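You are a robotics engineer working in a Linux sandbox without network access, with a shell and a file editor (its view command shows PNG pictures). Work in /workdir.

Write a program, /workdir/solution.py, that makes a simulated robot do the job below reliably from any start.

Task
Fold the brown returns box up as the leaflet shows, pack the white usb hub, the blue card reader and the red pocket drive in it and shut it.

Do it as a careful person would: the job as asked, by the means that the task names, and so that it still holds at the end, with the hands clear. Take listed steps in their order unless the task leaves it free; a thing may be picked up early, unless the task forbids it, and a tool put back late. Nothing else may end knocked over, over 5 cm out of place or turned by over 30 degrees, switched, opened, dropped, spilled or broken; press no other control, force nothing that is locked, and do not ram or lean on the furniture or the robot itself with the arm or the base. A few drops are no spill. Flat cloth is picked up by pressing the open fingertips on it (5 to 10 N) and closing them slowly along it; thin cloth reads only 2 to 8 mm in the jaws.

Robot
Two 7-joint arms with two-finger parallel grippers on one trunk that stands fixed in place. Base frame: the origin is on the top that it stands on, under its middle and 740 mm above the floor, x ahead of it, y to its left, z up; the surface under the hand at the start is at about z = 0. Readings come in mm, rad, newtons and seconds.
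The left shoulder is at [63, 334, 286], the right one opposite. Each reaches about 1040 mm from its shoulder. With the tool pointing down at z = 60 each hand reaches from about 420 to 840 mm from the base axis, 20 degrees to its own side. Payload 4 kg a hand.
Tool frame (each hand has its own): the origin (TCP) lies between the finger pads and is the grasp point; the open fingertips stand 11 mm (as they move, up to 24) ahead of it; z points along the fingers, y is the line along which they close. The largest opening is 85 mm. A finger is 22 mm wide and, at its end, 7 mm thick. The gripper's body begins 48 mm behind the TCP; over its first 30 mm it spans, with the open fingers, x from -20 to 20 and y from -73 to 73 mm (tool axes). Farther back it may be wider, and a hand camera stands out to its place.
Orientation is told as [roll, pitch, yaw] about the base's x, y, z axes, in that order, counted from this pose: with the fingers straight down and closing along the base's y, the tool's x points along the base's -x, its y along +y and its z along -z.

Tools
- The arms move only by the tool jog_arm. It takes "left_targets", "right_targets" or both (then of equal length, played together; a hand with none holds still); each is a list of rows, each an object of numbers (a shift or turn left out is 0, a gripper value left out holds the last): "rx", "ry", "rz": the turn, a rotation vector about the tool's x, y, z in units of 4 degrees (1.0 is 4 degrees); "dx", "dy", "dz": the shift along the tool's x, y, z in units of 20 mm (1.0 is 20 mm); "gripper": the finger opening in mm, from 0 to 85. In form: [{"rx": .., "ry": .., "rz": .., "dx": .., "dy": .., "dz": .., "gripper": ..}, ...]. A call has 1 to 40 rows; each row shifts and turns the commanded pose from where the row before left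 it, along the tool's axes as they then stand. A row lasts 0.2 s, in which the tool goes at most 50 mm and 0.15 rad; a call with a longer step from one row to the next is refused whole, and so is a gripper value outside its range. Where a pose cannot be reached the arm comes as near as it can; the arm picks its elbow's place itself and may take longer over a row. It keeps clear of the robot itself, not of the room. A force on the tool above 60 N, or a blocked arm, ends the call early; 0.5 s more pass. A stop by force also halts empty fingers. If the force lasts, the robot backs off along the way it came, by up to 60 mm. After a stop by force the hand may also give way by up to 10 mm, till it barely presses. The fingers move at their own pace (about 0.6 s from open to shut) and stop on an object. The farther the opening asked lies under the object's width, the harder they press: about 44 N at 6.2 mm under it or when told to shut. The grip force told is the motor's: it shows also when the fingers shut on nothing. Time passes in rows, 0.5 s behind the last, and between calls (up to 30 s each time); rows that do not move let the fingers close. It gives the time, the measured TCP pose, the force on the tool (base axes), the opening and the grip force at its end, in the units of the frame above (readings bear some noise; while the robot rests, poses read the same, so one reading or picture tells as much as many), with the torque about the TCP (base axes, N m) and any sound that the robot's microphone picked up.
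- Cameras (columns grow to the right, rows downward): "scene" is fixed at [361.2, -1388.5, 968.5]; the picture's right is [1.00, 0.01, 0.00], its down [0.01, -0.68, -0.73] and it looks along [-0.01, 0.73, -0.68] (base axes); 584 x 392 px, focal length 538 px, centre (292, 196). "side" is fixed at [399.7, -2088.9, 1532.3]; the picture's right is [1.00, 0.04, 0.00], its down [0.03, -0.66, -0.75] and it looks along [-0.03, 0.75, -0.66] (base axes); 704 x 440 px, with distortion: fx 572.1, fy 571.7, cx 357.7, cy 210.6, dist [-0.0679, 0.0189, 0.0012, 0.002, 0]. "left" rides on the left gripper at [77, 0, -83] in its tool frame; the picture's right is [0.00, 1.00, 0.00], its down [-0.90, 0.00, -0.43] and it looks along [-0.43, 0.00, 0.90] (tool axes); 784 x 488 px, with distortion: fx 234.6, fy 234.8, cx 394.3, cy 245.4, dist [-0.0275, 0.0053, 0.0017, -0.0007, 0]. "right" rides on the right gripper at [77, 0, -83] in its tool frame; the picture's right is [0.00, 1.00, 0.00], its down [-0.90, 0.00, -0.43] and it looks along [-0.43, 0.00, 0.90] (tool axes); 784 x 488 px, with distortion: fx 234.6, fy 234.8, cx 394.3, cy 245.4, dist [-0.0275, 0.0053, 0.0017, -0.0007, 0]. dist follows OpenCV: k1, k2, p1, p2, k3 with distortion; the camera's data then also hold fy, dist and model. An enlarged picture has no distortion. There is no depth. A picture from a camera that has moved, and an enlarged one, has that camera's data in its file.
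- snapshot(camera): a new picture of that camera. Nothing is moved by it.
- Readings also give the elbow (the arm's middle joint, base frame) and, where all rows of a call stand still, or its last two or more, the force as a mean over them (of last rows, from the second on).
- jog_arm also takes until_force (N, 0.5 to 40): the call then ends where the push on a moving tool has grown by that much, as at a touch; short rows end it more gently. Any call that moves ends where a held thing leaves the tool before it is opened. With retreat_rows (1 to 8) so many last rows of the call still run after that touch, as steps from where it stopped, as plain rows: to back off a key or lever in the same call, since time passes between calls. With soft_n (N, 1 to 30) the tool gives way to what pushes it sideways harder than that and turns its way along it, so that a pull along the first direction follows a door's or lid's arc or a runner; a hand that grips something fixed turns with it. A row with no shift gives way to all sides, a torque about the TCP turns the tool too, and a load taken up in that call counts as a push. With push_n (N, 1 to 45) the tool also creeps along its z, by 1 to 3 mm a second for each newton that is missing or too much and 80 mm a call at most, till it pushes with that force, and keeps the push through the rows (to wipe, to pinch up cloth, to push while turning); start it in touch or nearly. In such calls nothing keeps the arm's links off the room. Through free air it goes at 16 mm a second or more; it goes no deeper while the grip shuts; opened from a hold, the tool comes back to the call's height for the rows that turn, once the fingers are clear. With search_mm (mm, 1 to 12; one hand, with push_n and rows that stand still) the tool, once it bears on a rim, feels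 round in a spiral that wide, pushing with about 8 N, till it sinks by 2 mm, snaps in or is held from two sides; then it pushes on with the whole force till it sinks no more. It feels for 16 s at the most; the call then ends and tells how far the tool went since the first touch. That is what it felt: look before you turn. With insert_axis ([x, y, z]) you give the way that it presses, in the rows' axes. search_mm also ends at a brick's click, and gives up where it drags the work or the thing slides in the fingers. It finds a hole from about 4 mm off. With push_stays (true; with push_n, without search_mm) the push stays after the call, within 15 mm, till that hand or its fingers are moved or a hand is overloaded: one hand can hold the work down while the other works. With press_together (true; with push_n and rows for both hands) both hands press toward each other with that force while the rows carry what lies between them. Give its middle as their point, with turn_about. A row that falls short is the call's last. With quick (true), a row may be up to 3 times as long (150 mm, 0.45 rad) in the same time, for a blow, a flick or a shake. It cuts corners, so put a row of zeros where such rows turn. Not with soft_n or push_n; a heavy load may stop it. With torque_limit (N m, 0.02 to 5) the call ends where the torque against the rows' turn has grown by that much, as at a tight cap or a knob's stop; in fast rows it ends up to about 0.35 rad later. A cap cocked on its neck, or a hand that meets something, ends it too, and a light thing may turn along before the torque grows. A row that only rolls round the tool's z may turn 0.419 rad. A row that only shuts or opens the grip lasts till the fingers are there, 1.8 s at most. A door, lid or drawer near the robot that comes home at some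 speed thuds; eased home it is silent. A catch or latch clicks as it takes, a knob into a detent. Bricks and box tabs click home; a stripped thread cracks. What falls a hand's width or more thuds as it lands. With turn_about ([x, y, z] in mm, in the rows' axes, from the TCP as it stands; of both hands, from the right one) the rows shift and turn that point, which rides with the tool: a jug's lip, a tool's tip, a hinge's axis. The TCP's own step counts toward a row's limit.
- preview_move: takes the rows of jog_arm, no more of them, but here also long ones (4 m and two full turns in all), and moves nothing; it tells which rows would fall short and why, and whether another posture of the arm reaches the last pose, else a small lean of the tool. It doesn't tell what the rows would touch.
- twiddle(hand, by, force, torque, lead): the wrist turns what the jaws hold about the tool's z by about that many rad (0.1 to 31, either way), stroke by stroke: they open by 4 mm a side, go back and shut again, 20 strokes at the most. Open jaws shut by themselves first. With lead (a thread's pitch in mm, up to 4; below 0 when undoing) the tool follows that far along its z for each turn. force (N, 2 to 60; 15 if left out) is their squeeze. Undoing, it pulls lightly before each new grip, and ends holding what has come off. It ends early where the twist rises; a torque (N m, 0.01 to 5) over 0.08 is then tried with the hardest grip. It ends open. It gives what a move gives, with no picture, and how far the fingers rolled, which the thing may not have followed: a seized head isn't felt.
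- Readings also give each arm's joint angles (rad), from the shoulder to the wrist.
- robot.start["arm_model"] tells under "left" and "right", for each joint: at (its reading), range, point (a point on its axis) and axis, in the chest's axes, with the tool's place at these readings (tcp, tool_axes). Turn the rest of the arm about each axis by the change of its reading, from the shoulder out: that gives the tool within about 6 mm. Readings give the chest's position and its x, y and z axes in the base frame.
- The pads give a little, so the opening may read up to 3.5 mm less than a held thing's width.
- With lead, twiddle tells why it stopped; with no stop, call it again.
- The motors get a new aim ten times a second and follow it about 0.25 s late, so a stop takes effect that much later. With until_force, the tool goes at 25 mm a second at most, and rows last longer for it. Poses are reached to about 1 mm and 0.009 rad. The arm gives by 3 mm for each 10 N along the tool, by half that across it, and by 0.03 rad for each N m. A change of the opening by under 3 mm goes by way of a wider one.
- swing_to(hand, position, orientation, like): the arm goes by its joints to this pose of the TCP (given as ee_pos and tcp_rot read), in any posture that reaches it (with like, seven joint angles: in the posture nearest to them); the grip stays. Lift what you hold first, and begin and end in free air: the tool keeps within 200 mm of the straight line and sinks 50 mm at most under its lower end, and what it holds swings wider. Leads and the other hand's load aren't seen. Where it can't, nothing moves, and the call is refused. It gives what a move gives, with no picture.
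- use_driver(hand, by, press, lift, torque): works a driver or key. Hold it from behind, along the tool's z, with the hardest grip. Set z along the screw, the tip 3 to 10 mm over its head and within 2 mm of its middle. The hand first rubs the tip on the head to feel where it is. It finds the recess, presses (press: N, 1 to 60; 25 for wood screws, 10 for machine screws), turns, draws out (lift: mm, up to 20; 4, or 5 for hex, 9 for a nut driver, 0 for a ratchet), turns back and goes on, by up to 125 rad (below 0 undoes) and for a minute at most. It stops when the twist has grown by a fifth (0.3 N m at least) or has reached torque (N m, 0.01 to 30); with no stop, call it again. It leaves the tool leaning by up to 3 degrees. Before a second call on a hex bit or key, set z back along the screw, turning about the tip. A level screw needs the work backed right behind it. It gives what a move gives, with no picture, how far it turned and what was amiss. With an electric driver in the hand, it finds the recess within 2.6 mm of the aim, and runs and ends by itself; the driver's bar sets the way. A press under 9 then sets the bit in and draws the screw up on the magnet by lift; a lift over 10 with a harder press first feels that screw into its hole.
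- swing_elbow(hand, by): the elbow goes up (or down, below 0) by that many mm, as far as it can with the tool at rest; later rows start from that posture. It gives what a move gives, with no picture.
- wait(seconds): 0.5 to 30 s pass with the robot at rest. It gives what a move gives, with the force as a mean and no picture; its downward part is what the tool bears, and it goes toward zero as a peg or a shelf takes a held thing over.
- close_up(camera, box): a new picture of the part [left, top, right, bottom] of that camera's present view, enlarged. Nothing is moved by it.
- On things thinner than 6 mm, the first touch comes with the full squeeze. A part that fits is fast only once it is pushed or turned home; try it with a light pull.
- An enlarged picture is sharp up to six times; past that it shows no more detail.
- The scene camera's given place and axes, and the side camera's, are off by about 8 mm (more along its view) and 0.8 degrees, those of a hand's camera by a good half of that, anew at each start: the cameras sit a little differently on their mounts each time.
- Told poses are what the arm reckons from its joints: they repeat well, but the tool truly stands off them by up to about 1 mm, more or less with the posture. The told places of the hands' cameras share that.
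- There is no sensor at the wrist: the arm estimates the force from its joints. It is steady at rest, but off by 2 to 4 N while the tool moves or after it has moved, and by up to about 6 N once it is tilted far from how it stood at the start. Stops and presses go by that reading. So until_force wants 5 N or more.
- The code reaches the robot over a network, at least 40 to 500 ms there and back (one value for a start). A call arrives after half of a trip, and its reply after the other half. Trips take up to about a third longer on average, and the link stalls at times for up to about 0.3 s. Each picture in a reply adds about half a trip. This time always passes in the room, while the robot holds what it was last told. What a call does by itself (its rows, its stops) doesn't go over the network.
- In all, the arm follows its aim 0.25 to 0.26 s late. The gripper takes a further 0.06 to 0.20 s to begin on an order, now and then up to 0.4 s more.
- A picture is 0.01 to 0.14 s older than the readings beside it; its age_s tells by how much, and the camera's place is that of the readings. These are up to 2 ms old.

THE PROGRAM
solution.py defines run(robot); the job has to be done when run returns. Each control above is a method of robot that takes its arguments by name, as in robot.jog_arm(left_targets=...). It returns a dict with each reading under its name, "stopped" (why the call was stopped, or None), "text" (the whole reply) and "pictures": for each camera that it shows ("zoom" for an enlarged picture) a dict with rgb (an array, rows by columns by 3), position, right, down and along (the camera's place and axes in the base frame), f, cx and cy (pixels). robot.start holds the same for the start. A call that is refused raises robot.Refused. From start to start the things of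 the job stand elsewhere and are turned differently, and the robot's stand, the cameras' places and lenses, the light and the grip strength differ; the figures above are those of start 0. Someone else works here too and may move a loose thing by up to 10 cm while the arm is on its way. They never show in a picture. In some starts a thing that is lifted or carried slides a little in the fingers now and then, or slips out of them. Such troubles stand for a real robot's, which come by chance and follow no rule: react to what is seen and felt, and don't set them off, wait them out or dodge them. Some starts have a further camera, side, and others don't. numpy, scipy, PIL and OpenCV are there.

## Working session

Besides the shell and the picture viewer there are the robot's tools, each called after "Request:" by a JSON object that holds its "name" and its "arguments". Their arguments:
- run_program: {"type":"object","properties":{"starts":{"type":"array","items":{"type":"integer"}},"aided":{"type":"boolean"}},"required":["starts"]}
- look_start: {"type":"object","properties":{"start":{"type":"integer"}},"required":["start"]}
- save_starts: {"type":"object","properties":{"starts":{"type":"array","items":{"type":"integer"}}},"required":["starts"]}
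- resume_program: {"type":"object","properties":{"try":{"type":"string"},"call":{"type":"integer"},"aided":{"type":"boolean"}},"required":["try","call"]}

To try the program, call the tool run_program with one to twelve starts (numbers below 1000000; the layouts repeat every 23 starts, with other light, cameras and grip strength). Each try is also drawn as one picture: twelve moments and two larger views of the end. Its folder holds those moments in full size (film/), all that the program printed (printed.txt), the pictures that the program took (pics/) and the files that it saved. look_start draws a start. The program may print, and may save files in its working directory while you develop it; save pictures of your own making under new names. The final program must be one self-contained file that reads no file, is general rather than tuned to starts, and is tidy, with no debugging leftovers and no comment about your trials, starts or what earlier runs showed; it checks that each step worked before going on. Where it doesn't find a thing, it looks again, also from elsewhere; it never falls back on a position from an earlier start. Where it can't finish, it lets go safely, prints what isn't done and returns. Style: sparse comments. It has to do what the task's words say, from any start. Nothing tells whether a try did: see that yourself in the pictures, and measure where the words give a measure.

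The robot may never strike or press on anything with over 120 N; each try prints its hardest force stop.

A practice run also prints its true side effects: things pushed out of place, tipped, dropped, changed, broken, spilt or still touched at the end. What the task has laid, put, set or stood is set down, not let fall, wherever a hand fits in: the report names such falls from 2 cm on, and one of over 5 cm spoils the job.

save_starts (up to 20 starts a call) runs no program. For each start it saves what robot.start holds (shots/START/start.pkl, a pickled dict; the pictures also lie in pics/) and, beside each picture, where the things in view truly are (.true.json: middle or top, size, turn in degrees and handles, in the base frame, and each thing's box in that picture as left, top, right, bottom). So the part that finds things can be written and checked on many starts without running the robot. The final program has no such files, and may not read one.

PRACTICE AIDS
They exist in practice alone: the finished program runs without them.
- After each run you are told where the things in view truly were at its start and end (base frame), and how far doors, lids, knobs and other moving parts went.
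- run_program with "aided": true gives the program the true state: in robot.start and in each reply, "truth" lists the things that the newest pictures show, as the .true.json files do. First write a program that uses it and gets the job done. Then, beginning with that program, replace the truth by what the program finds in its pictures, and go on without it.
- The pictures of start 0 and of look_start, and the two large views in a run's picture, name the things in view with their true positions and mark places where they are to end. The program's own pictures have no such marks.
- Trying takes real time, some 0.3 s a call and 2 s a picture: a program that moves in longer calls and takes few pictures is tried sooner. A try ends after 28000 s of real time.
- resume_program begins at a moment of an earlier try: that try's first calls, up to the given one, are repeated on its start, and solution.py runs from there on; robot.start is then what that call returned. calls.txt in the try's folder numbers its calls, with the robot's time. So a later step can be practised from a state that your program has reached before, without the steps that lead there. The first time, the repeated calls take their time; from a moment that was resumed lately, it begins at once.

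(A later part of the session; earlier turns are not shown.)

```bash
cd /workdir && cat src/a_geom.py src/b_arm.py src/c_blank.py src/h_job.py
```

```text
"""Folds the returns box as its leaflet shows, packs the three items and shuts it.

The hands' cameras find the things; the box is slid to where both arms get at it, and items in its way are set aside.
One hand holds the card while the other folds, and each step is looked at, and repeated if need be, before the next.
Lengths are in mm and angles in degrees, but for the joints'; poses are 4 x 4 matrices."""
import re
from contextlib import suppress
from functools import partial
from itertools import islice, product

import cv2
import numpy as np
from scipy.sparse import coo_matrix
from scipy.sparse.csgraph import dijkstra
from scipy.spatial import cKDTree
from scipy.spatial.transform import Rotation as Rot

HANDS = ('left', 'right')
EX, EY, EZ = np.eye(3)
TOOL_DOWN = np.diag([-1., 1., -1.])


class Failed(Exception):
    pass


def unit(v):
    v = np.asarray(v, float)
    return v / np.linalg.norm(v, axis=-1, keepdims=True)


def rigid(R, p):
    T = np.eye(4)
    T[:3, :3], T[:3, 3] = R, p
    return T


def shift(x=0., y=0., z=0.):
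    return rigid(np.eye(3), (x, y, z))


def turn(axis, deg, about=(0., 0., 0.)):
    R = cv2.Rodrigues(unit(axis) * np.radians(deg))[0]
    return rigid(R, about - R @ np.asarray(about, float))


def flat(x, y, yaw):
    return shift(x, y) @ turn(EZ, yaw)


def raised(T, height):
    return shift(z=height) @ T


def yaw_of(T):
    return np.degrees(np.arctan2(T[1, 0], T[0, 0]))


def apply(T, P):
    return np.asarray(P, float) @ T[:3, :3].T + T[:3, 3]


def inv(T):
    return rigid(T[:3, :3].T, -T[:3, :3].T @ T[:3, 3])


def tool(p, z, x):
    z = unit(z)
    x = unit(np.asarray(x, float) - z * (z @ np.asarray(x, float)))
    return rigid(np.stack([x, np.cross(z, x), z], 1), p)


def apart(A, B):
    return np.linalg.norm(B[:3, 3] - A[:3, 3]), Rot.from_matrix(A[:3, :3].T @ B[:3, :3]).magnitude()


def between(A, B, n):
    spin = Rot.from_matrix(A[:3, :3].T @ B[:3, :3]).as_rotvec()
    return [rigid(A[:3, :3] @ cv2.Rodrigues(spin * t)[0], A[:3, 3] + (B[:3, 3] - A[:3, 3]) * t)
            for t in np.arange(1, n + 1) / n]


def tip(opening):
    """How far the fingertips stand ahead of the TCP."""
    return np.sqrt(57.5 ** 2 - (37 - (85.4 - opening) / 2) ** 2) - 33.3


def segment_distance(P, a, b):
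    a, d = np.asarray(a, float), np.subtract(b, a)
    t = np.clip((P - a) @ d / (d @ d), 0, 1)
    return np.linalg.norm(P - a - t[..., None] * d, axis=-1)


def block_distance(P, frame, low, high):
    local = apply(inv(frame), P)
    return np.linalg.norm(local - np.clip(local, low, high), axis=-1)


def sphere_gap(A, r, B, s):
    """Least gap between each set of balls A (..., k, 3) and the balls B (n, 3)."""
    far = np.sum(A * A, -1)[..., None] + np.sum(B * B, -1) - 2 * A @ B.T
    return (np.sqrt(np.maximum(far, 0)) - r[:, None] - s).min((-1, -2))


def other(hand):
    return HANDS[hand == 'left']


def hand_spheres(opening):
    """Rows of x, y, z, radius in the tool frame."""
    half, ahead = opening / 2, tip(opening)
    balls = [(0, 0, -70, 30), (0, 0, -110, 43), (0, 0, -150, 45), (0, 0, -195, 47), (0, 0, -240, 47),
             (85, 0, -97, 22), (55, 0, -108, 14), (-45, 0, -105, 30), (56, -24, -168, 26), (56, 24, -168, 26)]
    for s in (-1, 1):
        balls += [(0, s * (half + 4), ahead - 13, 12), (0, s * (half + 12), ahead - 40, 19),
                  (0, s * (34 + .22 * opening), -48, 23)]
    return np.array(balls, float)


def placed_spheres(poses, opening):
    balls = hand_spheres(opening)
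    return balls[:, :3] @ poses[..., :3, :3].swapaxes(-1, -2) + poses[..., None, :3, 3], balls[:, 3]


class Arm:
    LINKS = [(1, 3, t, 50) for t in (0, .17, .34, .5, .67, .84, 1)] + \
            [(3, 5, t, 47) for t in (.2, .4, .6, .8, 1)] + [(0, 1, t, 48) for t in (-1.1, -.6, 0, .5)]

    def __init__(self, model, chest):
        self.at = np.array(model['at'])
        self.low, self.high = np.array(model['range']).T
        self.points = np.array(model['point'] + [model['tcp']]) + chest
        self.axes = unit(model['axis'])
        self.tool_axes = Rot.from_matrix(np.array(model['tool_axes']).T).as_matrix()
        self.skew = np.array([np.cross(np.eye(3), a) for a in self.axes])
        self.skew2 = self.skew @ self.skew
        self.base = self.points[0] * (1, 1, 0)

    def forward(self, q):
        d = (q - self.at)[..., None, None]
        E = np.eye(3) + np.sin(d) * self.skew + (1 - np.cos(d)) * self.skew2
        P, A, R = np.empty((len(q), 8, 3)), np.empty((len(q), 7, 3)), np.eye(3)
        P[:, 0] = self.points[0]
        for i in range(7):
            A[:, i] = R @ self.axes[i]
            R = R @ E[:, i]
            P[:, i + 1] = P[:, i] + R @ (self.points[i + 1] - self.points[i])
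        return P, A, R @ self.tool_axes

    def pose(self, q):
        P, _, R = self.forward(q[None])
        return rigid(R[0], P[0, 7])

    def inverse(self, q, T, steps):
        """Least joint motion to the poses T, as the arm's own control does it; the last joint is left free."""
        q, miss, live = q.copy(), np.zeros(len(q)), np.arange(len(q))
        low, high = np.append(self.low[:6] + .08, -99), np.append(self.high[:6] - .08, 99)
        for _ in range(steps):
            P, A, R = self.forward(q[live])
            e = np.hstack([(T[live, :3, 3] - P[:, 7]) / 300,
                           Rot.from_matrix(T[live, :3, :3] @ R.transpose(0, 2, 1)).as_rotvec()])
            miss[live] = np.linalg.norm(e, axis=1)
            go = miss[live] > 3e-3
            live, P, A, e = live[go], P[go], A[go], e[go]
            if not len(live):
                break
            e /= np.maximum(1, miss[live] / .6)[:, None]
            J = np.concatenate([np.cross(A, P[:, 7:] - P[:, :7]) / 300, A], 2)
            dq = J @ np.linalg.solve(J.transpose(0, 2, 1) @ J + 2e-3 * np.eye(6), e[..., None])
            q[live] = np.clip(q[live] + dq[..., 0], low, high)
        return q, miss

    def seed(self, T, swivel):
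        wrist = T[:, :3, 3] - 310 * T[:, :3, 2] - self.base
        sense = self.axes[0, 2]
        q = np.tile([0, .6, 0, 1.4, 0, 1.1, 0], (len(T), 1))
        q[:, 0] = sense * (np.arctan2(wrist[:, 1], wrist[:, 0]) + swivel * .7)
        q[:, 2], q[:, 4] = -sense * swivel, sense * swivel * .5
        for _ in range(2):
            _, A, R = self.forward(q)
            x, want = R[:, :, 0], T[:, :3, 0]
            q[:, 6] += np.arctan2(np.sum(np.cross(x, want) * A[:, 6], 1), np.sum(x * want, 1))
        return q

    def follow(self, paths, swivel=0., start=None):
        """Joint angles along paths (n, steps, 4, 4), and the room that each leaves to the joints' ends."""
        q = self.seed(paths[:, 0], swivel) if start is None else np.tile(start, (len(paths), 1))
        Q, alive = np.zeros(paths.shape[:2] + (7,)), np.ones(len(paths), bool)
        for i in range(paths.shape[1]):
            if alive.any():
                q[alive], miss = self.inverse(q[alive], paths[alive, i], 8 if i else 25)
                alive[alive] = miss < .01
            Q[:, i] = q
        if start is None:
            Q[..., 6] -= np.round((Q[..., 6].max(1) + Q[..., 6].min(1)) / (4 * np.pi))[:, None] * 2 * np.pi
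        room = np.minimum(Q - self.low - (0, 0, 0, .25, 0, 0, 0), self.high - Q).min((1, 2))
        return Q, np.where(alive, room, -9)

    def spheres(self, q, opening):
        """Centres (..., k, 3) and radii (k) of the balls that stand for the hand and the arm."""
        P, _, R = self.forward(q.reshape(-1, 7))
        balls = hand_spheres(opening)
        hand = P[:, 7:] + balls[:, :3] @ R.transpose(0, 2, 1)
        links = np.stack([P[:, a] + t * (P[:, b] - P[:, a]) for a, b, t, _ in self.LINKS], 1)
        centres = np.concatenate([hand, links], 1)
        return centres.reshape(q.shape[:-1] + (-1, 3)), np.append(balls[:, 3], [l[3] for l in self.LINKS])


MAST = [((0, 0, 0), (0, 0, 50), 52), ((-100, 0, 85), (50, 0, 85), 42), ((0, 0, 100), (-130, 0, 700), 30),
        ((-110, -30, 730), (-110, 30, 730), 65)]


def leaflet_distance(P, frame):
    x, y, z = np.moveaxis(apply(inv(frame), P), -1, 0)
    across = np.stack([y, z], -1)
    side = np.minimum(segment_distance(across, (-97, 0), (60, 265)), segment_distance(across, (97, 0), (60, 265)))
    side = np.where((y < 97) & (z < (y + 97) * 1.69), 0, side)
    return np.hypot(np.maximum(np.abs(x) - 210, 0), side)


BOARD = 3.


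def mirrored(points, s):
    return [(s * x, y) for x, y in points]


def symmetric(half):
    return half + mirrored(half[::-1], -1)


def make_panels():
    """name: parent, a point of the crease, the way outward, outline; all in the flat blank."""
    panels = {
        'base': (None, (0, 0), (0, 1), symmetric([(96.5, -81.5), (96.5, 81.5)])),
        'front': ('base', (0, -81.5), (0, -1), symmetric([(96.5, -81.5), (96.5, -134.5)])),
        'rim': ('front', (0, -134.5), (0, -1), symmetric([(96.5, -134.5), (96.5, -141.2)])),
        'inner': ('rim', (0, -141.2), (0, -1), symmetric([(94, -141.2), (91.5, -193.2)])),
        'back': ('base', (0, 81.5), (0, 1), symmetric([(96.5, 81.5), (96.5, 134.6)])),
        'lid': ('back', (0, 134.6), (0, 1), symmetric([(92, 134.6), (92, 287.8)])),
        'flap': ('lid', (0, 287.8), (0, 1), symmetric([(87, 287.8), (76, 331.6)]))}
    for s in (-1, 1):
        panels['side', s] = ('base', (s * 96.5, 0), (s, 0),
                             mirrored([(96.5, -78), (150, -78), (150, 78), (96.5, 78)], s))
        panels['wing', s] = ('lid', (s * 92, 227), (s, 0),
                             mirrored([(92, 141), (100, 143), (110, 150), (119, 160), (128, 175), (137, 192), (137, 265),
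                                       (92, 282.5)], s))
        for e in (-1, 1):
            panels['ear', s, e] = (('side', s), (s * 123, e * 78), (0, e),
                                   mirrored([(100, e * 78), (149, e * 78), (147.7, e * 119), (138.5, e * 138),
                                             (100.3, e * 138)], s))
    return panels


PANELS = make_panels()
FLAT = dict.fromkeys(PANELS, 0.)
BOUNDS = {name: ((*np.min(panel[3], 0), 0), (*np.max(panel[3], 0), BOARD)) for name, panel in PANELS.items()}


def crease_turn(name, deg):
    _, point, out, _ = PANELS[name]
    return turn(np.cross((*out, 0), EZ), deg, (*point, BOARD / 2))


def panel_frame(name, folds):
    """Takes points of the flat blank to where that panel's points are with these folds."""
    if name == 'base':
        return np.eye(4)
    return panel_frame(PANELS[name][0], folds) @ crease_turn(name, folds.get(name, 0.))


def panel_gap(C, r, names, box, folds, fingers=False):
    """Least gap between a hand's balls (..., k, 3) and the panels; the fingers count only if asked for."""
    counted = r > (0 if fingers else 20)
    gap = np.full(C.shape[:-2], 99.)
    for name in names:
        distance = block_distance(C[..., counted, :], box @ panel_frame(name, folds), *BOUNDS[name])
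        gap = np.minimum(gap, (distance - r[counted]).min(-1) + (-10 if fingers else 15))
    return gap


def outline_points(folds):
    """Points along the edges of all panels."""
    points = []
    for name, (*_, outline) in PANELS.items():
        for a, b in zip(outline, outline[1:] + outline[:1]):
            edge = np.linspace((*a, 0), (*b, 0), 1 + int(np.hypot(*np.subtract(a, b)) / 45), endpoint=False)
            points.append(apply(panel_frame(name, folds), edge))
    return np.concatenate(points)


# length, width, height, and the item's place in the box
ITEMS = {'red pocket drive': (85, 50, 16, (-39, -6)), 'blue card reader': (70, 42, 17, (45, -6)),
         'white usb hub': (95, 32, 18, (0, 52))}


def footprint(name):
    length, width, *_ = ITEMS[name]
    return np.array([(x * length, y * width, 0) for x in (-.5, -.25, 0, .25, .5) for y in (-.5, 0, .5)])


class Job(Eyes):
    def pin(self, hand, T, force):
        """Holds the card down with shut fingers, which would creep aside if the arm's give were not allowed for."""
        self.touch(hand, T)
        z = T[:3, 2]
        soft = .3 + .8 * (1 - z[2] ** 2)
        force = min(force, 17 / soft)
        self.move(hand, [shift(*.8 * force * (.8 * z[2] * z * (1, 1, 0) - soft * EZ)) @ self.aim[hand]], pace=(3, .1))
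        while self.press(hand, force):
            force -= 5
            if force < 12:
                raise Failed('the %s hand cannot hold the card down' % hand)

    def clasp(self, hand, width):
        held = self.grip(hand, 0)
        self.trace('clasp', hand)
        if not max(width - 6, .8) < held < width + 5:
            raise Failed('the %s hand holds %.0f mm in place of %.0f' % (hand, held, width))

    def scoop(self, hand, frame, scoop, first, last, preload=6):
        """Pushes a panel round from the first angle to the last; tells its crease's frame as it was felt."""
        frame = raised(frame, self.touch(hand, frame @ scoop.at_edge(-scoop.outside)))
        if first > scoop.lifted + 3:
            first, lag = max(first - 10, scoop.lifted), 3
            self.move(hand, [frame @ shift(15) @ scoop.push(first), frame @ scoop.push(first, lag)], pace=(8, .1))
        else:
            first, inset, lag = scoop.lifted, 0, 0
            self.move(hand, [raised(frame @ scoop.at_edge(-scoop.outside), .3), raised(frame @ scoop.at_edge(0), -.5)],
                      pace=(3, .1))
            while lag < preload:
                inset += preload + 1.5 - lag
                if inset > preload + 16:
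                    raise Failed('the %s hand feels no edge' % hand)
                self.move(hand, [raised(frame @ scoop.at_edge(inset), -2)], pace=(2.5, .1))
                lag = frame[:3, 0] @ (self.pose(hand)[:3, 3] - self.aim[hand][:3, 3])
            self.trace('edge', hand, inset, lag)
            frame = frame @ shift(lag - inset)
            self.move(hand, [frame @ T for T in scoop.lift(lag)], pace=(2, .03))
        self.move(hand, [frame @ scoop.push(a, lag) for a in np.linspace(first, last, 2 + int((last - first) / 5))[1:]],
                  pace=(6, .05))
        return frame

    def make(self, fold):
        margin, *choice = self.team(fold, self.box)
        if margin <= 0:
            raise Failed('the hands cannot get at the box where it lies')
        hand, i, Q, hold, H = choice
        holder = other(hand)
        self.trace('team', None, margin, hand, i, hold[-1][:3, 3], hold[-1][:3, 2] * 10)
        self.travel_both({hand: (self.box @ fold.ways[i, 0], Q[0]), holder: (self.box @ hold[0], H[0])})
        self.grip(hand, fold.opening)
        self.grip(holder, fold.hold_opening)
        self.glance(holder)
        seen = self.glance(hand)
        fold.take_hold(self, holder, self.box @ hold)
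        self.box = self.glance(hand) @ inv(seen) @ self.box
        self.expected = fold.result
        fold.perform(self, hand, fold.variants[i])
        fold.let_go(self, holder)

    def retreat(self):
        for hand in sorted(HANDS, key=lambda h: self.asked[h] == 0 and self.opening(h) < 1):
            self.aim[hand] = self.pose(hand)
            if self.aim[hand][2, 3] < 130:
< truncated lines 366-419 >
...lf.around(name, C[..., r > 15, :], box, folds) - r[r > 15]).min((0, -1))

    def grip_margins(self, name, place, box, folds, picking=True):
        """For each hand and each grip on an item in this place; to pick it, the fingers need room beside it."""
        width, takes = ITEMS[name][1], place @ item_grips(name)[0]
        reach = [self.rate(hand, takes, width + 22)[1].reshape(3, -1).max(0) for hand in HANDS]
        margins = np.minimum(reach, panel_gap(*placed_spheres(takes, width + 22), PANELS, box, folds).min(1))
        if not picking:
            return margins
        margins = np.minimum(margins, 2 + 2 * self.knuckle_gap(name, takes, width + 22, box, folds).min(1))
        fingers = placed(takes[:, 1], np.array([(0, s * (width / 2 + out), tip(width) - 13) for s in (1, -1) for out in (4, 15)]))
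        return np.where(self.around(name, fingers, box, folds).min((0, 2)) < 10, -9, margins)

    def carrying(self, name, start, goal, box, folds):
        """The best way for a hand to take an item from the start to the goal, as choose tells it, and the way."""
        width, ends, (grips, prices) = ITEMS[name][1], [goal, goal @ turn(EZ, 180)], item_grips(name)
        at_start = self.grip_margins(name, start, box, folds)
        if max(start[2, 3], goal[2, 3]) > 1 and folds['back'] > 20:
            at_start[:, 6:] = -9
        fits = np.array([np.minimum(at_start, self.grip_margins(name, end, box, folds, False)).max(0) for end in ends])
        outline = apply(box, outline_points(folds))
        tall, t, ways, costs = outline[outline[:, 2] > 10], np.linspace(0, 1, 13), [], []
        for (k, end), (bulge, high) in product(enumerate(ends), [(b, 0) for b in (0, 130, -130, 260, -260)] + [(0, 1)]):
            aside = np.cross(unit(end[:3, 3] - start[:3, 3] + 1e-3), EZ) * bulge
            path = [shift(*aside * np.sin(np.pi * u)) @ T for u, T in zip(t, [start] + between(start, end, 12))]
            near = [tall[np.linalg.norm(tall[:, :2] - T[:2, 3], axis=1) < 150, 2] for T in path]
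            heights = [max(z.max() * (high and 0 < u < 1) + 35, 75) if len(z) else 30 for z, u in zip(near, t)]
            path = list(map(raised, path, heights))
            P = placed(np.array(path), footprint(name))
            gaps = np.min([self.table_gap(P.mean(1)) - 10, leaflet_distance(P, self.leaflet).min(1), self.stand_gap(P).min(1)], 0)
            for i in np.argsort(prices - fits[k] + 99 * (fits[k] < 3))[:5]:
                if fits[k, i] > 3 and gaps.min() > min(gaps[0], gaps[-1], 35) - 3:
                    ways.append([*(start @ grips[i]), *(path @ grips[i, 1]), *(end @ grips[i, ::-1])])
                    costs.append(abs(bulge) / 25 + 40 * high + prices[i] + apart(start, end)[1])
        if ways:
            ways, costs = np.array(ways), np.array(costs)
            C, r = placed_spheres(ways[:, 2:-2], width)
            clear = panel_gap(C, r, PANELS, box, folds, fingers=True).min(1) > 3
            costs += 2 * np.maximum(0, 25 - (leaflet_distance(C, self.leaflet) - r).min((1, 2)))
            best = clear.any() and self.choose(ways[clear], width + 22, costs=costs[clear])
            if best:
                return *best, ways[clear][best[2]]

    def set_down(self, hand, over, T):
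        """Lowers what the hand holds, and tries a little to the side where it meets something too early."""
        for aside in (0, 7, -7, 14, -14, 0):
            along = shift(*unit(T[:3, 0] * (1, 1, 0)) * aside)
            self.move(hand, [along @ over], holding=True)
            stopped = self.attempt(hand, [along @ raised(T, -3)], pace=(4, .1), holding=True, until_force=5)
            self.trace('down', hand, aside, stopped and stopped[:40])
            if self.pose(hand)[2, 3] < T[2, 3] + 11 or 'left the tool' in (stopped or ''):
                return
            self.move(hand, [along @ over], holding=True)
        raise Failed('there is no room to set the item down')

    def put_back(self, hand, way):
        """Takes what the hand holds back along the way; failing that, sets it down where it is."""
        passed = np.argmin([apart(T, self.pose(hand))[0] for T in way[2:-2]])
        try:
            self.move(hand, way[2 + passed:1:-1], pace=(22, .12), holding=True)
            self.set_down(hand, way[2], way[1])
        except Failed:
            low = raised(self.aim[hand], way[1, 2, 3] - 3 - self.aim[hand][2, 3])
            self.attempt(hand, [low], pace=(4, .1), holding=True, until_force=5)

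    def transfer(self, name, goal):
        width, before = ITEMS[name][1], self.items[name]
        _, hand, _, Q, way = self.carrying(name, before, goal, self.box, self.folds)
        self.trace('transfer', None, name, hand, before[:2, 3], goal[:2, 3])
        self.begin(hand, way[0], Q, width + 22)
        if not self.spot(name, hand):
            return
        way[:3] = self.items[name] @ inv(before) @ way[:3]
        self.move(hand, [way[0], raised(way[1], 25)])
        if self.attempt(hand, way[1:2], pace=(5, .1), until_force=8):
            self.shunned.append((hand, Q[0]))
            if len(self.shunned) > 1:
                self.move(hand, way[:1])
                self.nudge(name)
            raise Failed('the %s hand met something beside the %s' % (hand, name))
        self.clasp(hand, width)
        in_hand = inv(self.aim[hand]) @ self.items[name]
        try:
            for part in np.array_split(way[2:-2], 3):
                self.move(hand, part, pace=(22, .12), holding=True)
            self.glance(hand)
            self.set_down(hand, way[-3], way[-2])
        except Failed as trouble:
            print('Trouble:', trouble)
            if self.opening(hand) > width - 6:
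                self.put_back(hand, way)
        self.items[name] = raised(flat(*numbers(self.aim[hand] @ in_hand)), goal[2, 3])
        self.grip(hand, width + 10)
        self.leave(hand, 35)
        self.spot(name, hand)
        if np.linalg.norm(self.items[name][:2, 3] - goal[:2, 3]) > 25 or all(map(self.packed, ITEMS)):
            self.overlook()

    def nudge(self, name, goals=None):
        """Drags an item by its top to one of the goals; by default, to where the fingers can get round it."""
        (length, width, height, _), start = ITEMS[name], self.items[name]
        eases = [0]
        if goals is None:
            goals = [start @ shift(*apply(turn(EZ, bearing), far * EX)) for far in (40, 75, 115) for bearing in range(0, 360, 30)]
            eases = [self.grip_margins(name, T, self.box, self.folds).max() - apart(start, T)[0] / 12 for T in goals]
        core = slab(symmetric([(length / 2 - 5, 5 - width / 2), (length / 2 - 5, width / 2 - 5)]), 2, 6)[:, 1]
        pads = [(0, 0)] + [(u * (length / 2 - 13), v * (width / 2 - 9)) for u, v in product((1, -1), (0, 1, -1))]
        grips, prices = map(np.array, presses(pads, height))
        options = []
        for ease, goal in sorted(zip(eases, goals), key=lambda pair: -pair[0]):
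            path = np.array([start] + between(start, shift(*goal[:3, 3] - start[:3, 3]) @ start, 12))
            P = placed(path, core)
            gaps = np.array([*self.around(name, P, self.box, self.folds), self.stand_gap(P), self.table_gap(P) - 10,
                             leaflet_distance(P, self.leaflet) - 20]).min(-1)
            if len(options) < 6 and (gaps > np.minimum(gaps[:, :1], 14) - 2.5).all():
                ways = np.array([[start @ over, *(path[::4] @ on), path[-1] @ over] for over, on in grips])
                tight = np.maximum(0, 5 - self.knuckle_gap(name, ways, 0, self.box, self.folds).min(1))
                best = self.choose(ways, 0, PANELS, prices + 4 * tight)
                if best:
                    options.append((ease + min(best[0], 10) / 2, best[1], best[3], ways[best[2]], path[-1]))
        if not options:
            raise Failed('the hands cannot get at the %s' % name)
        _, hand, Q, way, end = max(options, key=lambda option: option[0])
        self.trace('nudge', None, name, hand, start[:2, 3], end[:2, 3], way[1, :3, 2] * 10)
        self.begin(hand, way[0], Q, 60)
        if self.spot(name, hand):
            self.grip(hand, 0)
            self.drag(hand, shift(*self.items[name][:3, 3] - start[:3, 3]) @ way[1:-1], 9)
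            self.items[name] = end
            self.move(hand, [raised(self.aim[hand], 20), way[-1]], [0, 60])
            self.spot(name, hand)

    def swept(self, places, folds, fold=None):
        """Points of the table under the box in these places, and under the hand that makes the fold in the last."""
        edge = np.concatenate([apply(panel_frame(name, folds), part[:, 0]) for name, part in CARD])
        points = [placed(places, MIDDLE + k * (edge - MIDDLE)).reshape(-1, 3) for k in (1, .7, .4)]
        if fold:
            C, r = placed_spheres(places[-1] @ fold.ways, fold.opening)
            points += [(C + r[:, None] * apply(turn(EZ, a), EX))[C[..., 2] < r + 25] for a in range(0, 360, 45)]
        return np.concatenate(points)[:, :2]

    def coming(self, steps, places):
        """Points of the table that will be needed once the box is in the first of the places."""
        points = []
        for fold, place, after in zip(steps, places, places[1:] + places[-1:]):
            points.append(self.swept(place[None], fold.folds, fold))
            if after is not place:
                folds = {**fold.folds, **fold.result}
                points.append(self.swept(self.box_path(place, after, folds), folds))
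        return np.concatenate(points)

    def set_aside(self, name, now, later, box, folds):
        """Takes an item clear of the points needed now; if possible, also of those needed later, and to a spot from
        which it can be packed into the box."""
        if self.grip_margins(name, self.items[name], self.box, self.folds).max() < 6:
            return self.nudge(name)
        frame, half = self.table
        goals = np.array([flat(*p[:2], yaw_of(frame) + yaw) for p in spots(frame, half, 20) for yaw in (0, 90)])
        P = placed(goals, footprint(name))
        others = np.concatenate([apply(T, footprint(n)) for n, T in self.items.items() if n != name])
        free = np.min([cKDTree(now).query(P[..., :2])[0] - 18, cKDTree(others).query(P)[0] - 35, self.table_gap(P) - 15,
                       leaflet_distance(P, self.leaflet) - 45, self.stand_gap(P) - 25], (0, 2))
        goals, P, free = goals[free > 0], P[free > 0], free[free > 0]
        upright = (goals[:, None, None] @ item_grips(name)[0][:2]).reshape(-1, 2, 4, 4)
        ease = np.max([self.rate(hand, upright, 70, swivels=(0,))[1].reshape(-1, 2) for hand in HANDS], (0, 2))
        lasting, middle = cKDTree(np.vstack([now, later])).query(P[..., :2])[0].min(1), goals[:, :3, 3]
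        merit = np.interp(lasting, (10, 18, 35), (0, 500, 700)) + np.interp(ease, (-9, 5, 30), (0, 600, 900)) + \
            8 * np.minimum(free, 20) - np.linalg.norm(middle - self.items[name][:3, 3], axis=1)
        slot, tried, options = box @ shift(*ITEMS[name][3], BOARD), [np.linalg.norm(middle - self.items[name][:3, 3], axis=1)], []
        for i in np.argsort(-merit):
            if len(tried) < 50 and min(far[i] for far in tried) > 40 + len(tried):
                tried.append(np.linalg.norm(middle - middle[i], axis=1))
                there = self.carrying(name, self.items[name], goals[i], self.box, self.folds)
                if there:
                    onward = (self.carrying(name, goals[i], slot, box, folds) or [-99])[0]
                    options.append((merit[i] / 20 + there[0] + onward, i))
                    if min(there[0], onward) > 0:
                        break
        if options:
            self.transfer(name, goals[max(options)[1]])
        else:
            self.nudge(name)

    def bring(self, steps, places):
        """Clears the items out of the way and slides the box to its place for the first of the steps."""
        wanted, stuck = min(self.team(steps[0], places[0])[0] - 4, 15), False
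        for _ in range(14):
            before, off = self.box, self.distance(self.box, places[0])
            there = off < 12 or off < (90 if stuck else 45) and self.team(steps[0], self.box)[0] > wanted
            path = self.box[None] if there else self.box_path(self.box, places[0], self.folds)
            if stuck and not there:
                path = self.with_detour(path)
            now = self.swept(path, self.folds, steps[0])
            room = {name: cKDTree(now).query(apply(T, footprint(name))[:, :2])[0].min()
                    for name, T in self.items.items() if not self.packed(name)}
            if min(room.values(), default=99) < 10:
                self.set_aside(min(room, key=room.get), now, self.coming(steps, places), places[-1], steps[-1].folds)
            elif there:
                return
            else:
                self.slide(path)
                stuck = self.distance(before, self.box) < 20
        raise Failed('the box does not get to its place')

    def pack(self):
        for _ in range(10):
            name = next((name for name in ITEMS if not self.packed(name)), None)
            if name is None:
                return
            slot = self.box @ shift(*ITEMS[name][3], BOARD)
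            if self.carrying(name, self.items[name], slot, self.box, self.folds):
                self.transfer(name, slot)
            elif apart(self.items[name], slot)[0] < 40:
                self.nudge(name, [slot])
            else:
                under = self.swept(self.box[None], self.folds)
                self.set_aside(name, under, under, self.box, self.folds)
        raise Failed('not all items are in the box')

    def work(self, steps, places):
        close_views = []
        for k, fold in enumerate(steps):
            self.earlier, self.shunned = self.folds, []
            for attempt in range(6):
                self.leeway = 10 + 3 * attempt
                try:
                    self.bring(steps[k:], places[k:])
                    close_views = close_views or self.calibrate((1, 1, .6, .6))
                    if fold is steps[-1]:
                        self.pack()
                    self.make(fold)
                except Failed as trouble:
                    print('Trouble:', trouble)
                    self.retreat()
                self.overlook()
                if fold.done(self):
                    break
            else:
                raise Failed('the %s is not folded' % (fold.name,))


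def run(robot):
    job, steps = Job(robot), leaflet_steps()
    try:
        job.survey()
        job.work(steps, job.plan(steps))
    except (Failed, robot.Refused) as trouble:
        with suppress(robot.Refused):
            job.retreat()
        print('The job is not done:', trouble)
        print('Not folded:', [fold.name for fold in steps if not fold.done(job)])
        print('Not packed:', [name for name in ITEMS if not job.packed(name)])
    else:
        print('The box is folded, packed and shut.')
```

```bash
cd /workdir && grep -n "class LidRaise" -A62 bak/src_069/e_folds.py; ls runs | tail -30; cat dev.py
```

```text
305:class LidRaise(Fold):
306-    name, hold_opening, result = 'back', 30, {'back': 45, 'lid': 17}
307-
308-    def __init__(self, folds):
309-        self.prepare(folds, [(crease_frame('back', along), Scoop(207.8, spin, first, outside=32))
310-                             for along in (0, 45, -45) for spin in (0, 180) for first in (1, -1)],
311-                     wall_grips((0, 45, -45), (0, 25, -25, 45, -45)))
312-
313-    def pushing(self, variant, lid):
314-        frame, scoop = variant
315-        return raised(frame, 53.1) @ Scoop(153.2, scoop.spin, scoop.first).push(90 + lid)
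316-
317-    def outline(self, variant):
318-        frame, scoop = variant
319-        way = [frame @ T for T in scoop.outline(90)[:-1]] + [self.pushing(variant, 30)]
320-        return way + [shift(0, 45, 70) @ frame @ scoop.push(50)]
321-
322-    def take_hold(self, job, hand, way):
323-        job.move(hand, way[1:])
324-        job.clasp(hand, 9.5)
325-
326-    def let_go(self, job, hand):
327-        job.grip(hand, self.hold_opening)
328-        job.move(hand, [job.aim[hand] @ shift(z=-85)])
329-
330-    def perform(self, job, hand, variant):
331-        crease, scoop = variant
332-        job.scoop(hand, job.box @ crease, scoop, 0, 50, preload=4)
333-        way = [crease @ scoop.push(a, 2) for a in range(53, 91, 3)] + [self.pushing(variant, a) for a in range(3, 31, 3)]
334-        job.move(hand, [job.box @ T for T in way], pace=(10, .05))
335-        job.trace('up', hand)
336-        job.wait(10)
337-        job.move(hand, [job.box @ T for T in way[::-2] + [shift(0, 45, z) @ way[0] for z in (0, 70)]], pace=(20, .1))
338-
339-    def done(self, job):
340-        return job.folds['back'] + job.folds['lid'] > 48
341-
342-
343-class LidShut(Fold):
344-    """One hand pushes the lid down; the other first keeps the box from sliding, then guides the flap in."""
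345-    name, result = 'lid', {'back': 88, 'lid': 93, 'flap': 86}
346-
347-    def __init__(self, folds):
348-        stops = [touching((0, -84, 35), turn(EY, roll) @ leaning(tilt, -90, spin), EY)
349-                 for tilt in (22, 32) for roll in (0, 20, -20) for spin in (0, 180)]
350-        self.prepare(folds, [(spin, lean) for spin in (0, 180) for lean in (10, 25)],
351-                     ([[shift(0, -25, 70) @ T, shift(0, 26, 35) @ T, T] for T in stops], np.zeros(len(stops))))
352-
353-    def pushing(self, variant, total):
354-        spin, lean = variant
355-        lid = np.interp(total, (0, 76, 124, 200), (0, 22, 34, 110))
356-        frame = panel_frame('lid', {'back': total - lid, 'lid': lid})
357-        axes = leaning(np.interp(total, (60, 170), (lean + 10, lean - 5)), 90, spin)
358-        radius = np.interp(total, (90, 125, 135, 157), (128, 110, 110, 70))
359-        return touching(apply(frame, (0, 134.6 + radius, 0)), axes, frame[:3, 2], self.opening)
360-
361-    def outline(self, variant):
362-        way = [self.pushing(variant, total) for total in (45, 90, 124, 150, 180)]
363-        return [shift(0, 45, z) @ way[0] for z in (60, 0)] + way + [raised(way[-1], 90)]
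364-
365-    def take_hold(self, job, hand, way):
366-        job.move(hand, [shift(*job.box[:3, 1] * -20) @ way[-1], way[-1]], pace=(10, .1))
367-
067_start250
067_start251
067_start252
067_start257
068_start244
068_start246
068_start252
068_start254
068_start256
068_start258
068_start261
068_start262
068_start263
068_start267
068_start269
068_start274
070_start300
070_start301
070_start302
070_start303
070_start304
070_start305
070_start306
070_start307
070_start308
070_start309
070_start310
070_start311
071_start246
072_start256
try: np
except NameError: import numpy as np

import pickle, base64, time, traceback
np.set_printoptions(precision=1,suppress=True,linewidth=200)
KEY={'front wall':'front','wall top':'rim','inner wall':'inner','back wall':'back','lid':'lid','lid flap':'flap'}
for _s,_n in((1,'right'),(-1,'left')):
    KEY[_n+' side']=('side',_s);KEY[_n+' lid wing']=('wing',_s);KEY[_n+' front ear']=('ear',_s,-1);KEY[_n+' back ear']=('ear',_s,1)
def short(k): return k if isinstance(k,str) else k[0]+''.join('-+'[a>0] for a in k[1:])
def xyy(T): return '(%.0f %.0f %.1f)'%(T[0,3],T[1,3],yaw_of(T))
def fl(t,z=0): return shift(z=z)@flat(*t['centre'][:2],t['yaw'])
KEEP=('table','wall','leaflet','box','folds','items','asked','clicks','mounts','tints','expected','truth')
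def terr(T,t,sym=360):
    d=numbers(T)-numbers(fl(t)); d[2]=(d[2]+sym/2)%sym-sym/2; return '[%.1f %.1f %.1f]'%tuple(d)
NAMES=[]
np.set_printoptions(legacy='1.25')
class Dev:
    truth=None; told={}; shots=[]; t0=time.time()
    def say(s,*a): print('#%d t%.0f r%.0f'%(s.robot._n-1,s.state['time'],time.time()-s.t0),*a,flush=True)
    def note(s,rep):
        super().note(rep); s.eat(rep)
        if 'as much as was asked' in (rep.get('stopped') or '') and 'heard' not in rep['text']: return rep
        ex=[l for l in rep.get('text','').split('\n') if 'heard' in l or 'reach' in l]
        if rep.get('stopped') or ex: s.say('  !',(rep.get('stopped') or '')[:90],' '.join(ex)[:200])
        return rep
    def attempt(s,hand,way,*a,**k):
        way=list(way); a0=s.aim[hand]; r=super().attempt(hand,way,*a,**k); d=apart(way[-1],s.pose(hand))
        if not r and 'push_n' not in k and d[0]>4 and np.linalg.norm(s.force(hand))<4: s.say('    drift %.1f mm %.1f deg'%(d[0],np.degrees(d[1])),'over %.0f mm %.0f deg'%(apart(a0,way[-1])[0],np.degrees(apart(a0,way[-1])[1])),traceback.extract_stack()[-3].name,s.joints(hand))
        return r
    def eat(s,rep):
        if s.truth is None: s.truth={}
        t=rep.get('truth')
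        if t:
            for a in (t['things'] if isinstance(t,dict) else t): s.truth[a['name'].replace('brown returns box ','')]=a
    def true_box(s): return fl(s.truth['brown returns box'])
    def true_folds(s): return {KEY.get(k,k):v['now'] for k,v in s.truth.items() if 'now' in v}
    def news(s):
        if 'brown returns box' not in s.truth: return ''
        new={k:v for k,v in s.true_folds().items() if abs(v-s.told.get(k,0))>1.5}; s.told={**s.told,**new}
        return 'true '+xyy(s.true_box())+' '+' '.join('%s=%.0f'%(short(k),v) for k,v in new.items())
    def e(s,T,name='brown returns box'): return 'err'+terr(T,s.truth[name],180 if name in ITEMS else 360) if name in s.truth else xyy(T)
    def shoot(s,hand):
        v=super().shoot(hand); v.n=s.robot._n-1
        s.shots.append(dict(n=s.robot._n-1,hand=hand,state={k:x for k,x in s.state.items() if k.startswith(HANDS)},truth=dict(s.truth),
                            box=s.box,folds=dict(s.folds),items=dict(s.items),mount=s.mounts[hand].copy(),tint=list(s.tints[hand]),table=s.table,leaflet=s.leaflet,
                            why=[f.name for f in traceback.extract_stack()[-8:-1]]))
        pickle.dump((s.robot.start['arm_model'],s.shots),open('shots.pkl','wb'))
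        s.lastview=v
        return v
    def trace(s,tag,h,*a):
        a=[round(float(x),1) if isinstance(x,float) else x for x in a]
        if h is None: return s.say(tag,*a)
        if PEEK and s.truth.get('brown returns box'): s.note(s.robot.snapshot(camera='scene'))
        I=inv(s.box); T=I@s.pose(h); tp=apply(T,(0,0,tip(s.opening(h))))
        s.say('   ',tag,*a,h[0],'tip',tp,'F',I[:3,:3]@s.force(h),'op',s.opening(h),s.news() if PEEK else '')
    def bring(s,steps,places):
        k=NAMES.index(steps[0].name); s.say('== step',k,short(steps[0].name),'place',xyy(places[0]))
        if k==getattr(s,'stop',None): raise SystemExit
        pickle.dump((k,places,{a:getattr(s,a) for a in KEEP if hasattr(s,a)}),open('state_%d.pkl'%(s.robot._n-1),'wb'))
        return super().bring(steps,places)
    def calibrate(s,scales):
        if max(s.folds.values())>20: return True
        s.say('calibrate: box',s.e(s.box),'wall',s.wall,'leaflet',s.e(s.leaflet,'box leaflet'))
        v=super().calibrate(scales); s.say('calibrated',len(v),s.e(s.box),*s.mounts.values()); return v
    def survey(s):
        super().survey()
        s.say('surveyed table',xyy(s.table[0]),s.table[1],'wall',s.wall,'leaflet',s.e(s.leaflet,'box leaflet'),*[s.e(T,n) for n,T in s.items.items()])
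    def overlook(s):
        f0=dict(s.folds); ex=dict(s.expected); super().overlook(); tf=s.true_folds()
        off=['%s %.0f/%.0f'%(short(k),v,tf.get(k,np.nan)) for k,v in s.folds.items() if k in ex or abs(v-tf.get(k,v))>6 or (not tf and abs(v-f0[k])>3)]
        s.say('  look',s.e(s.box),BOX.verdict([s.lastview],s.box_numbers()),*off,'|',s.news())
    def glance(s,hand):
        try: T=super().glance(hand); s.say('  glance',hand[0],s.e(T),'held',s.e(s.box),BOX.verdict([s.lastview],s.box_numbers(),5)); return T
        except Failed: s.say('  glance NO',hand[0],'held',s.e(s.box),BOX.verdict([s.lastview],s.box_numbers(),5)); raise
    def spot(s,name,hand):
        r=super().spot(name,hand); s.say('  spot',name.split()[0],r,s.e(s.items[name],name),SHAPES[name].verdict([s.lastview],numbers(s.items[name],0))); return r
    def hunt(s):
        lost=[n for n in ITEMS if n not in s.items]
        if lost: s.say('  hunt',lost)
        super().hunt()
        if lost: s.say('  hunted',*[s.e(s.items[n],n) for n in lost])
def dev_run(robot,cls):
    x=cls(robot); x.eat(robot.start); steps=leaflet_steps(); NAMES[:]=[f.name for f in steps]
    try:
        if RESUME:
            k,places,d=pickle.loads(base64.b64decode(RESUME[min(RESUME,key=lambda t:abs(t-robot.start['time']))])); x.__dict__.update(d); x.earlier=x.folds; steps=steps[k:]; x.eat(robot.start)
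            if REPLAN: places=x.plan(steps); x.say('plan',*[(i,xyy(p)) for i,(p,q) in enumerate(zip(places,[None]+places)) if p is not q])
            if 'exp' in globals(): return exp(x,steps,places)
        else:
            x.survey(); places=x.plan(steps); x.say('plan',*[xyy(p) for p,q in zip(places,[None]+places) if p is not q])
        x.stop=STOP and NAMES.index(steps[0].name)+STOP; x.work(steps,places); x.say('DONE')
    except Failed as e: x.say('FAILED',e); x.retreat()
    except SystemExit: x.say('STOP')
    x.say('memory',__import__('resource').getrusage(0).ru_maxrss//1000,'cpu %.0f'%time.process_time())
```

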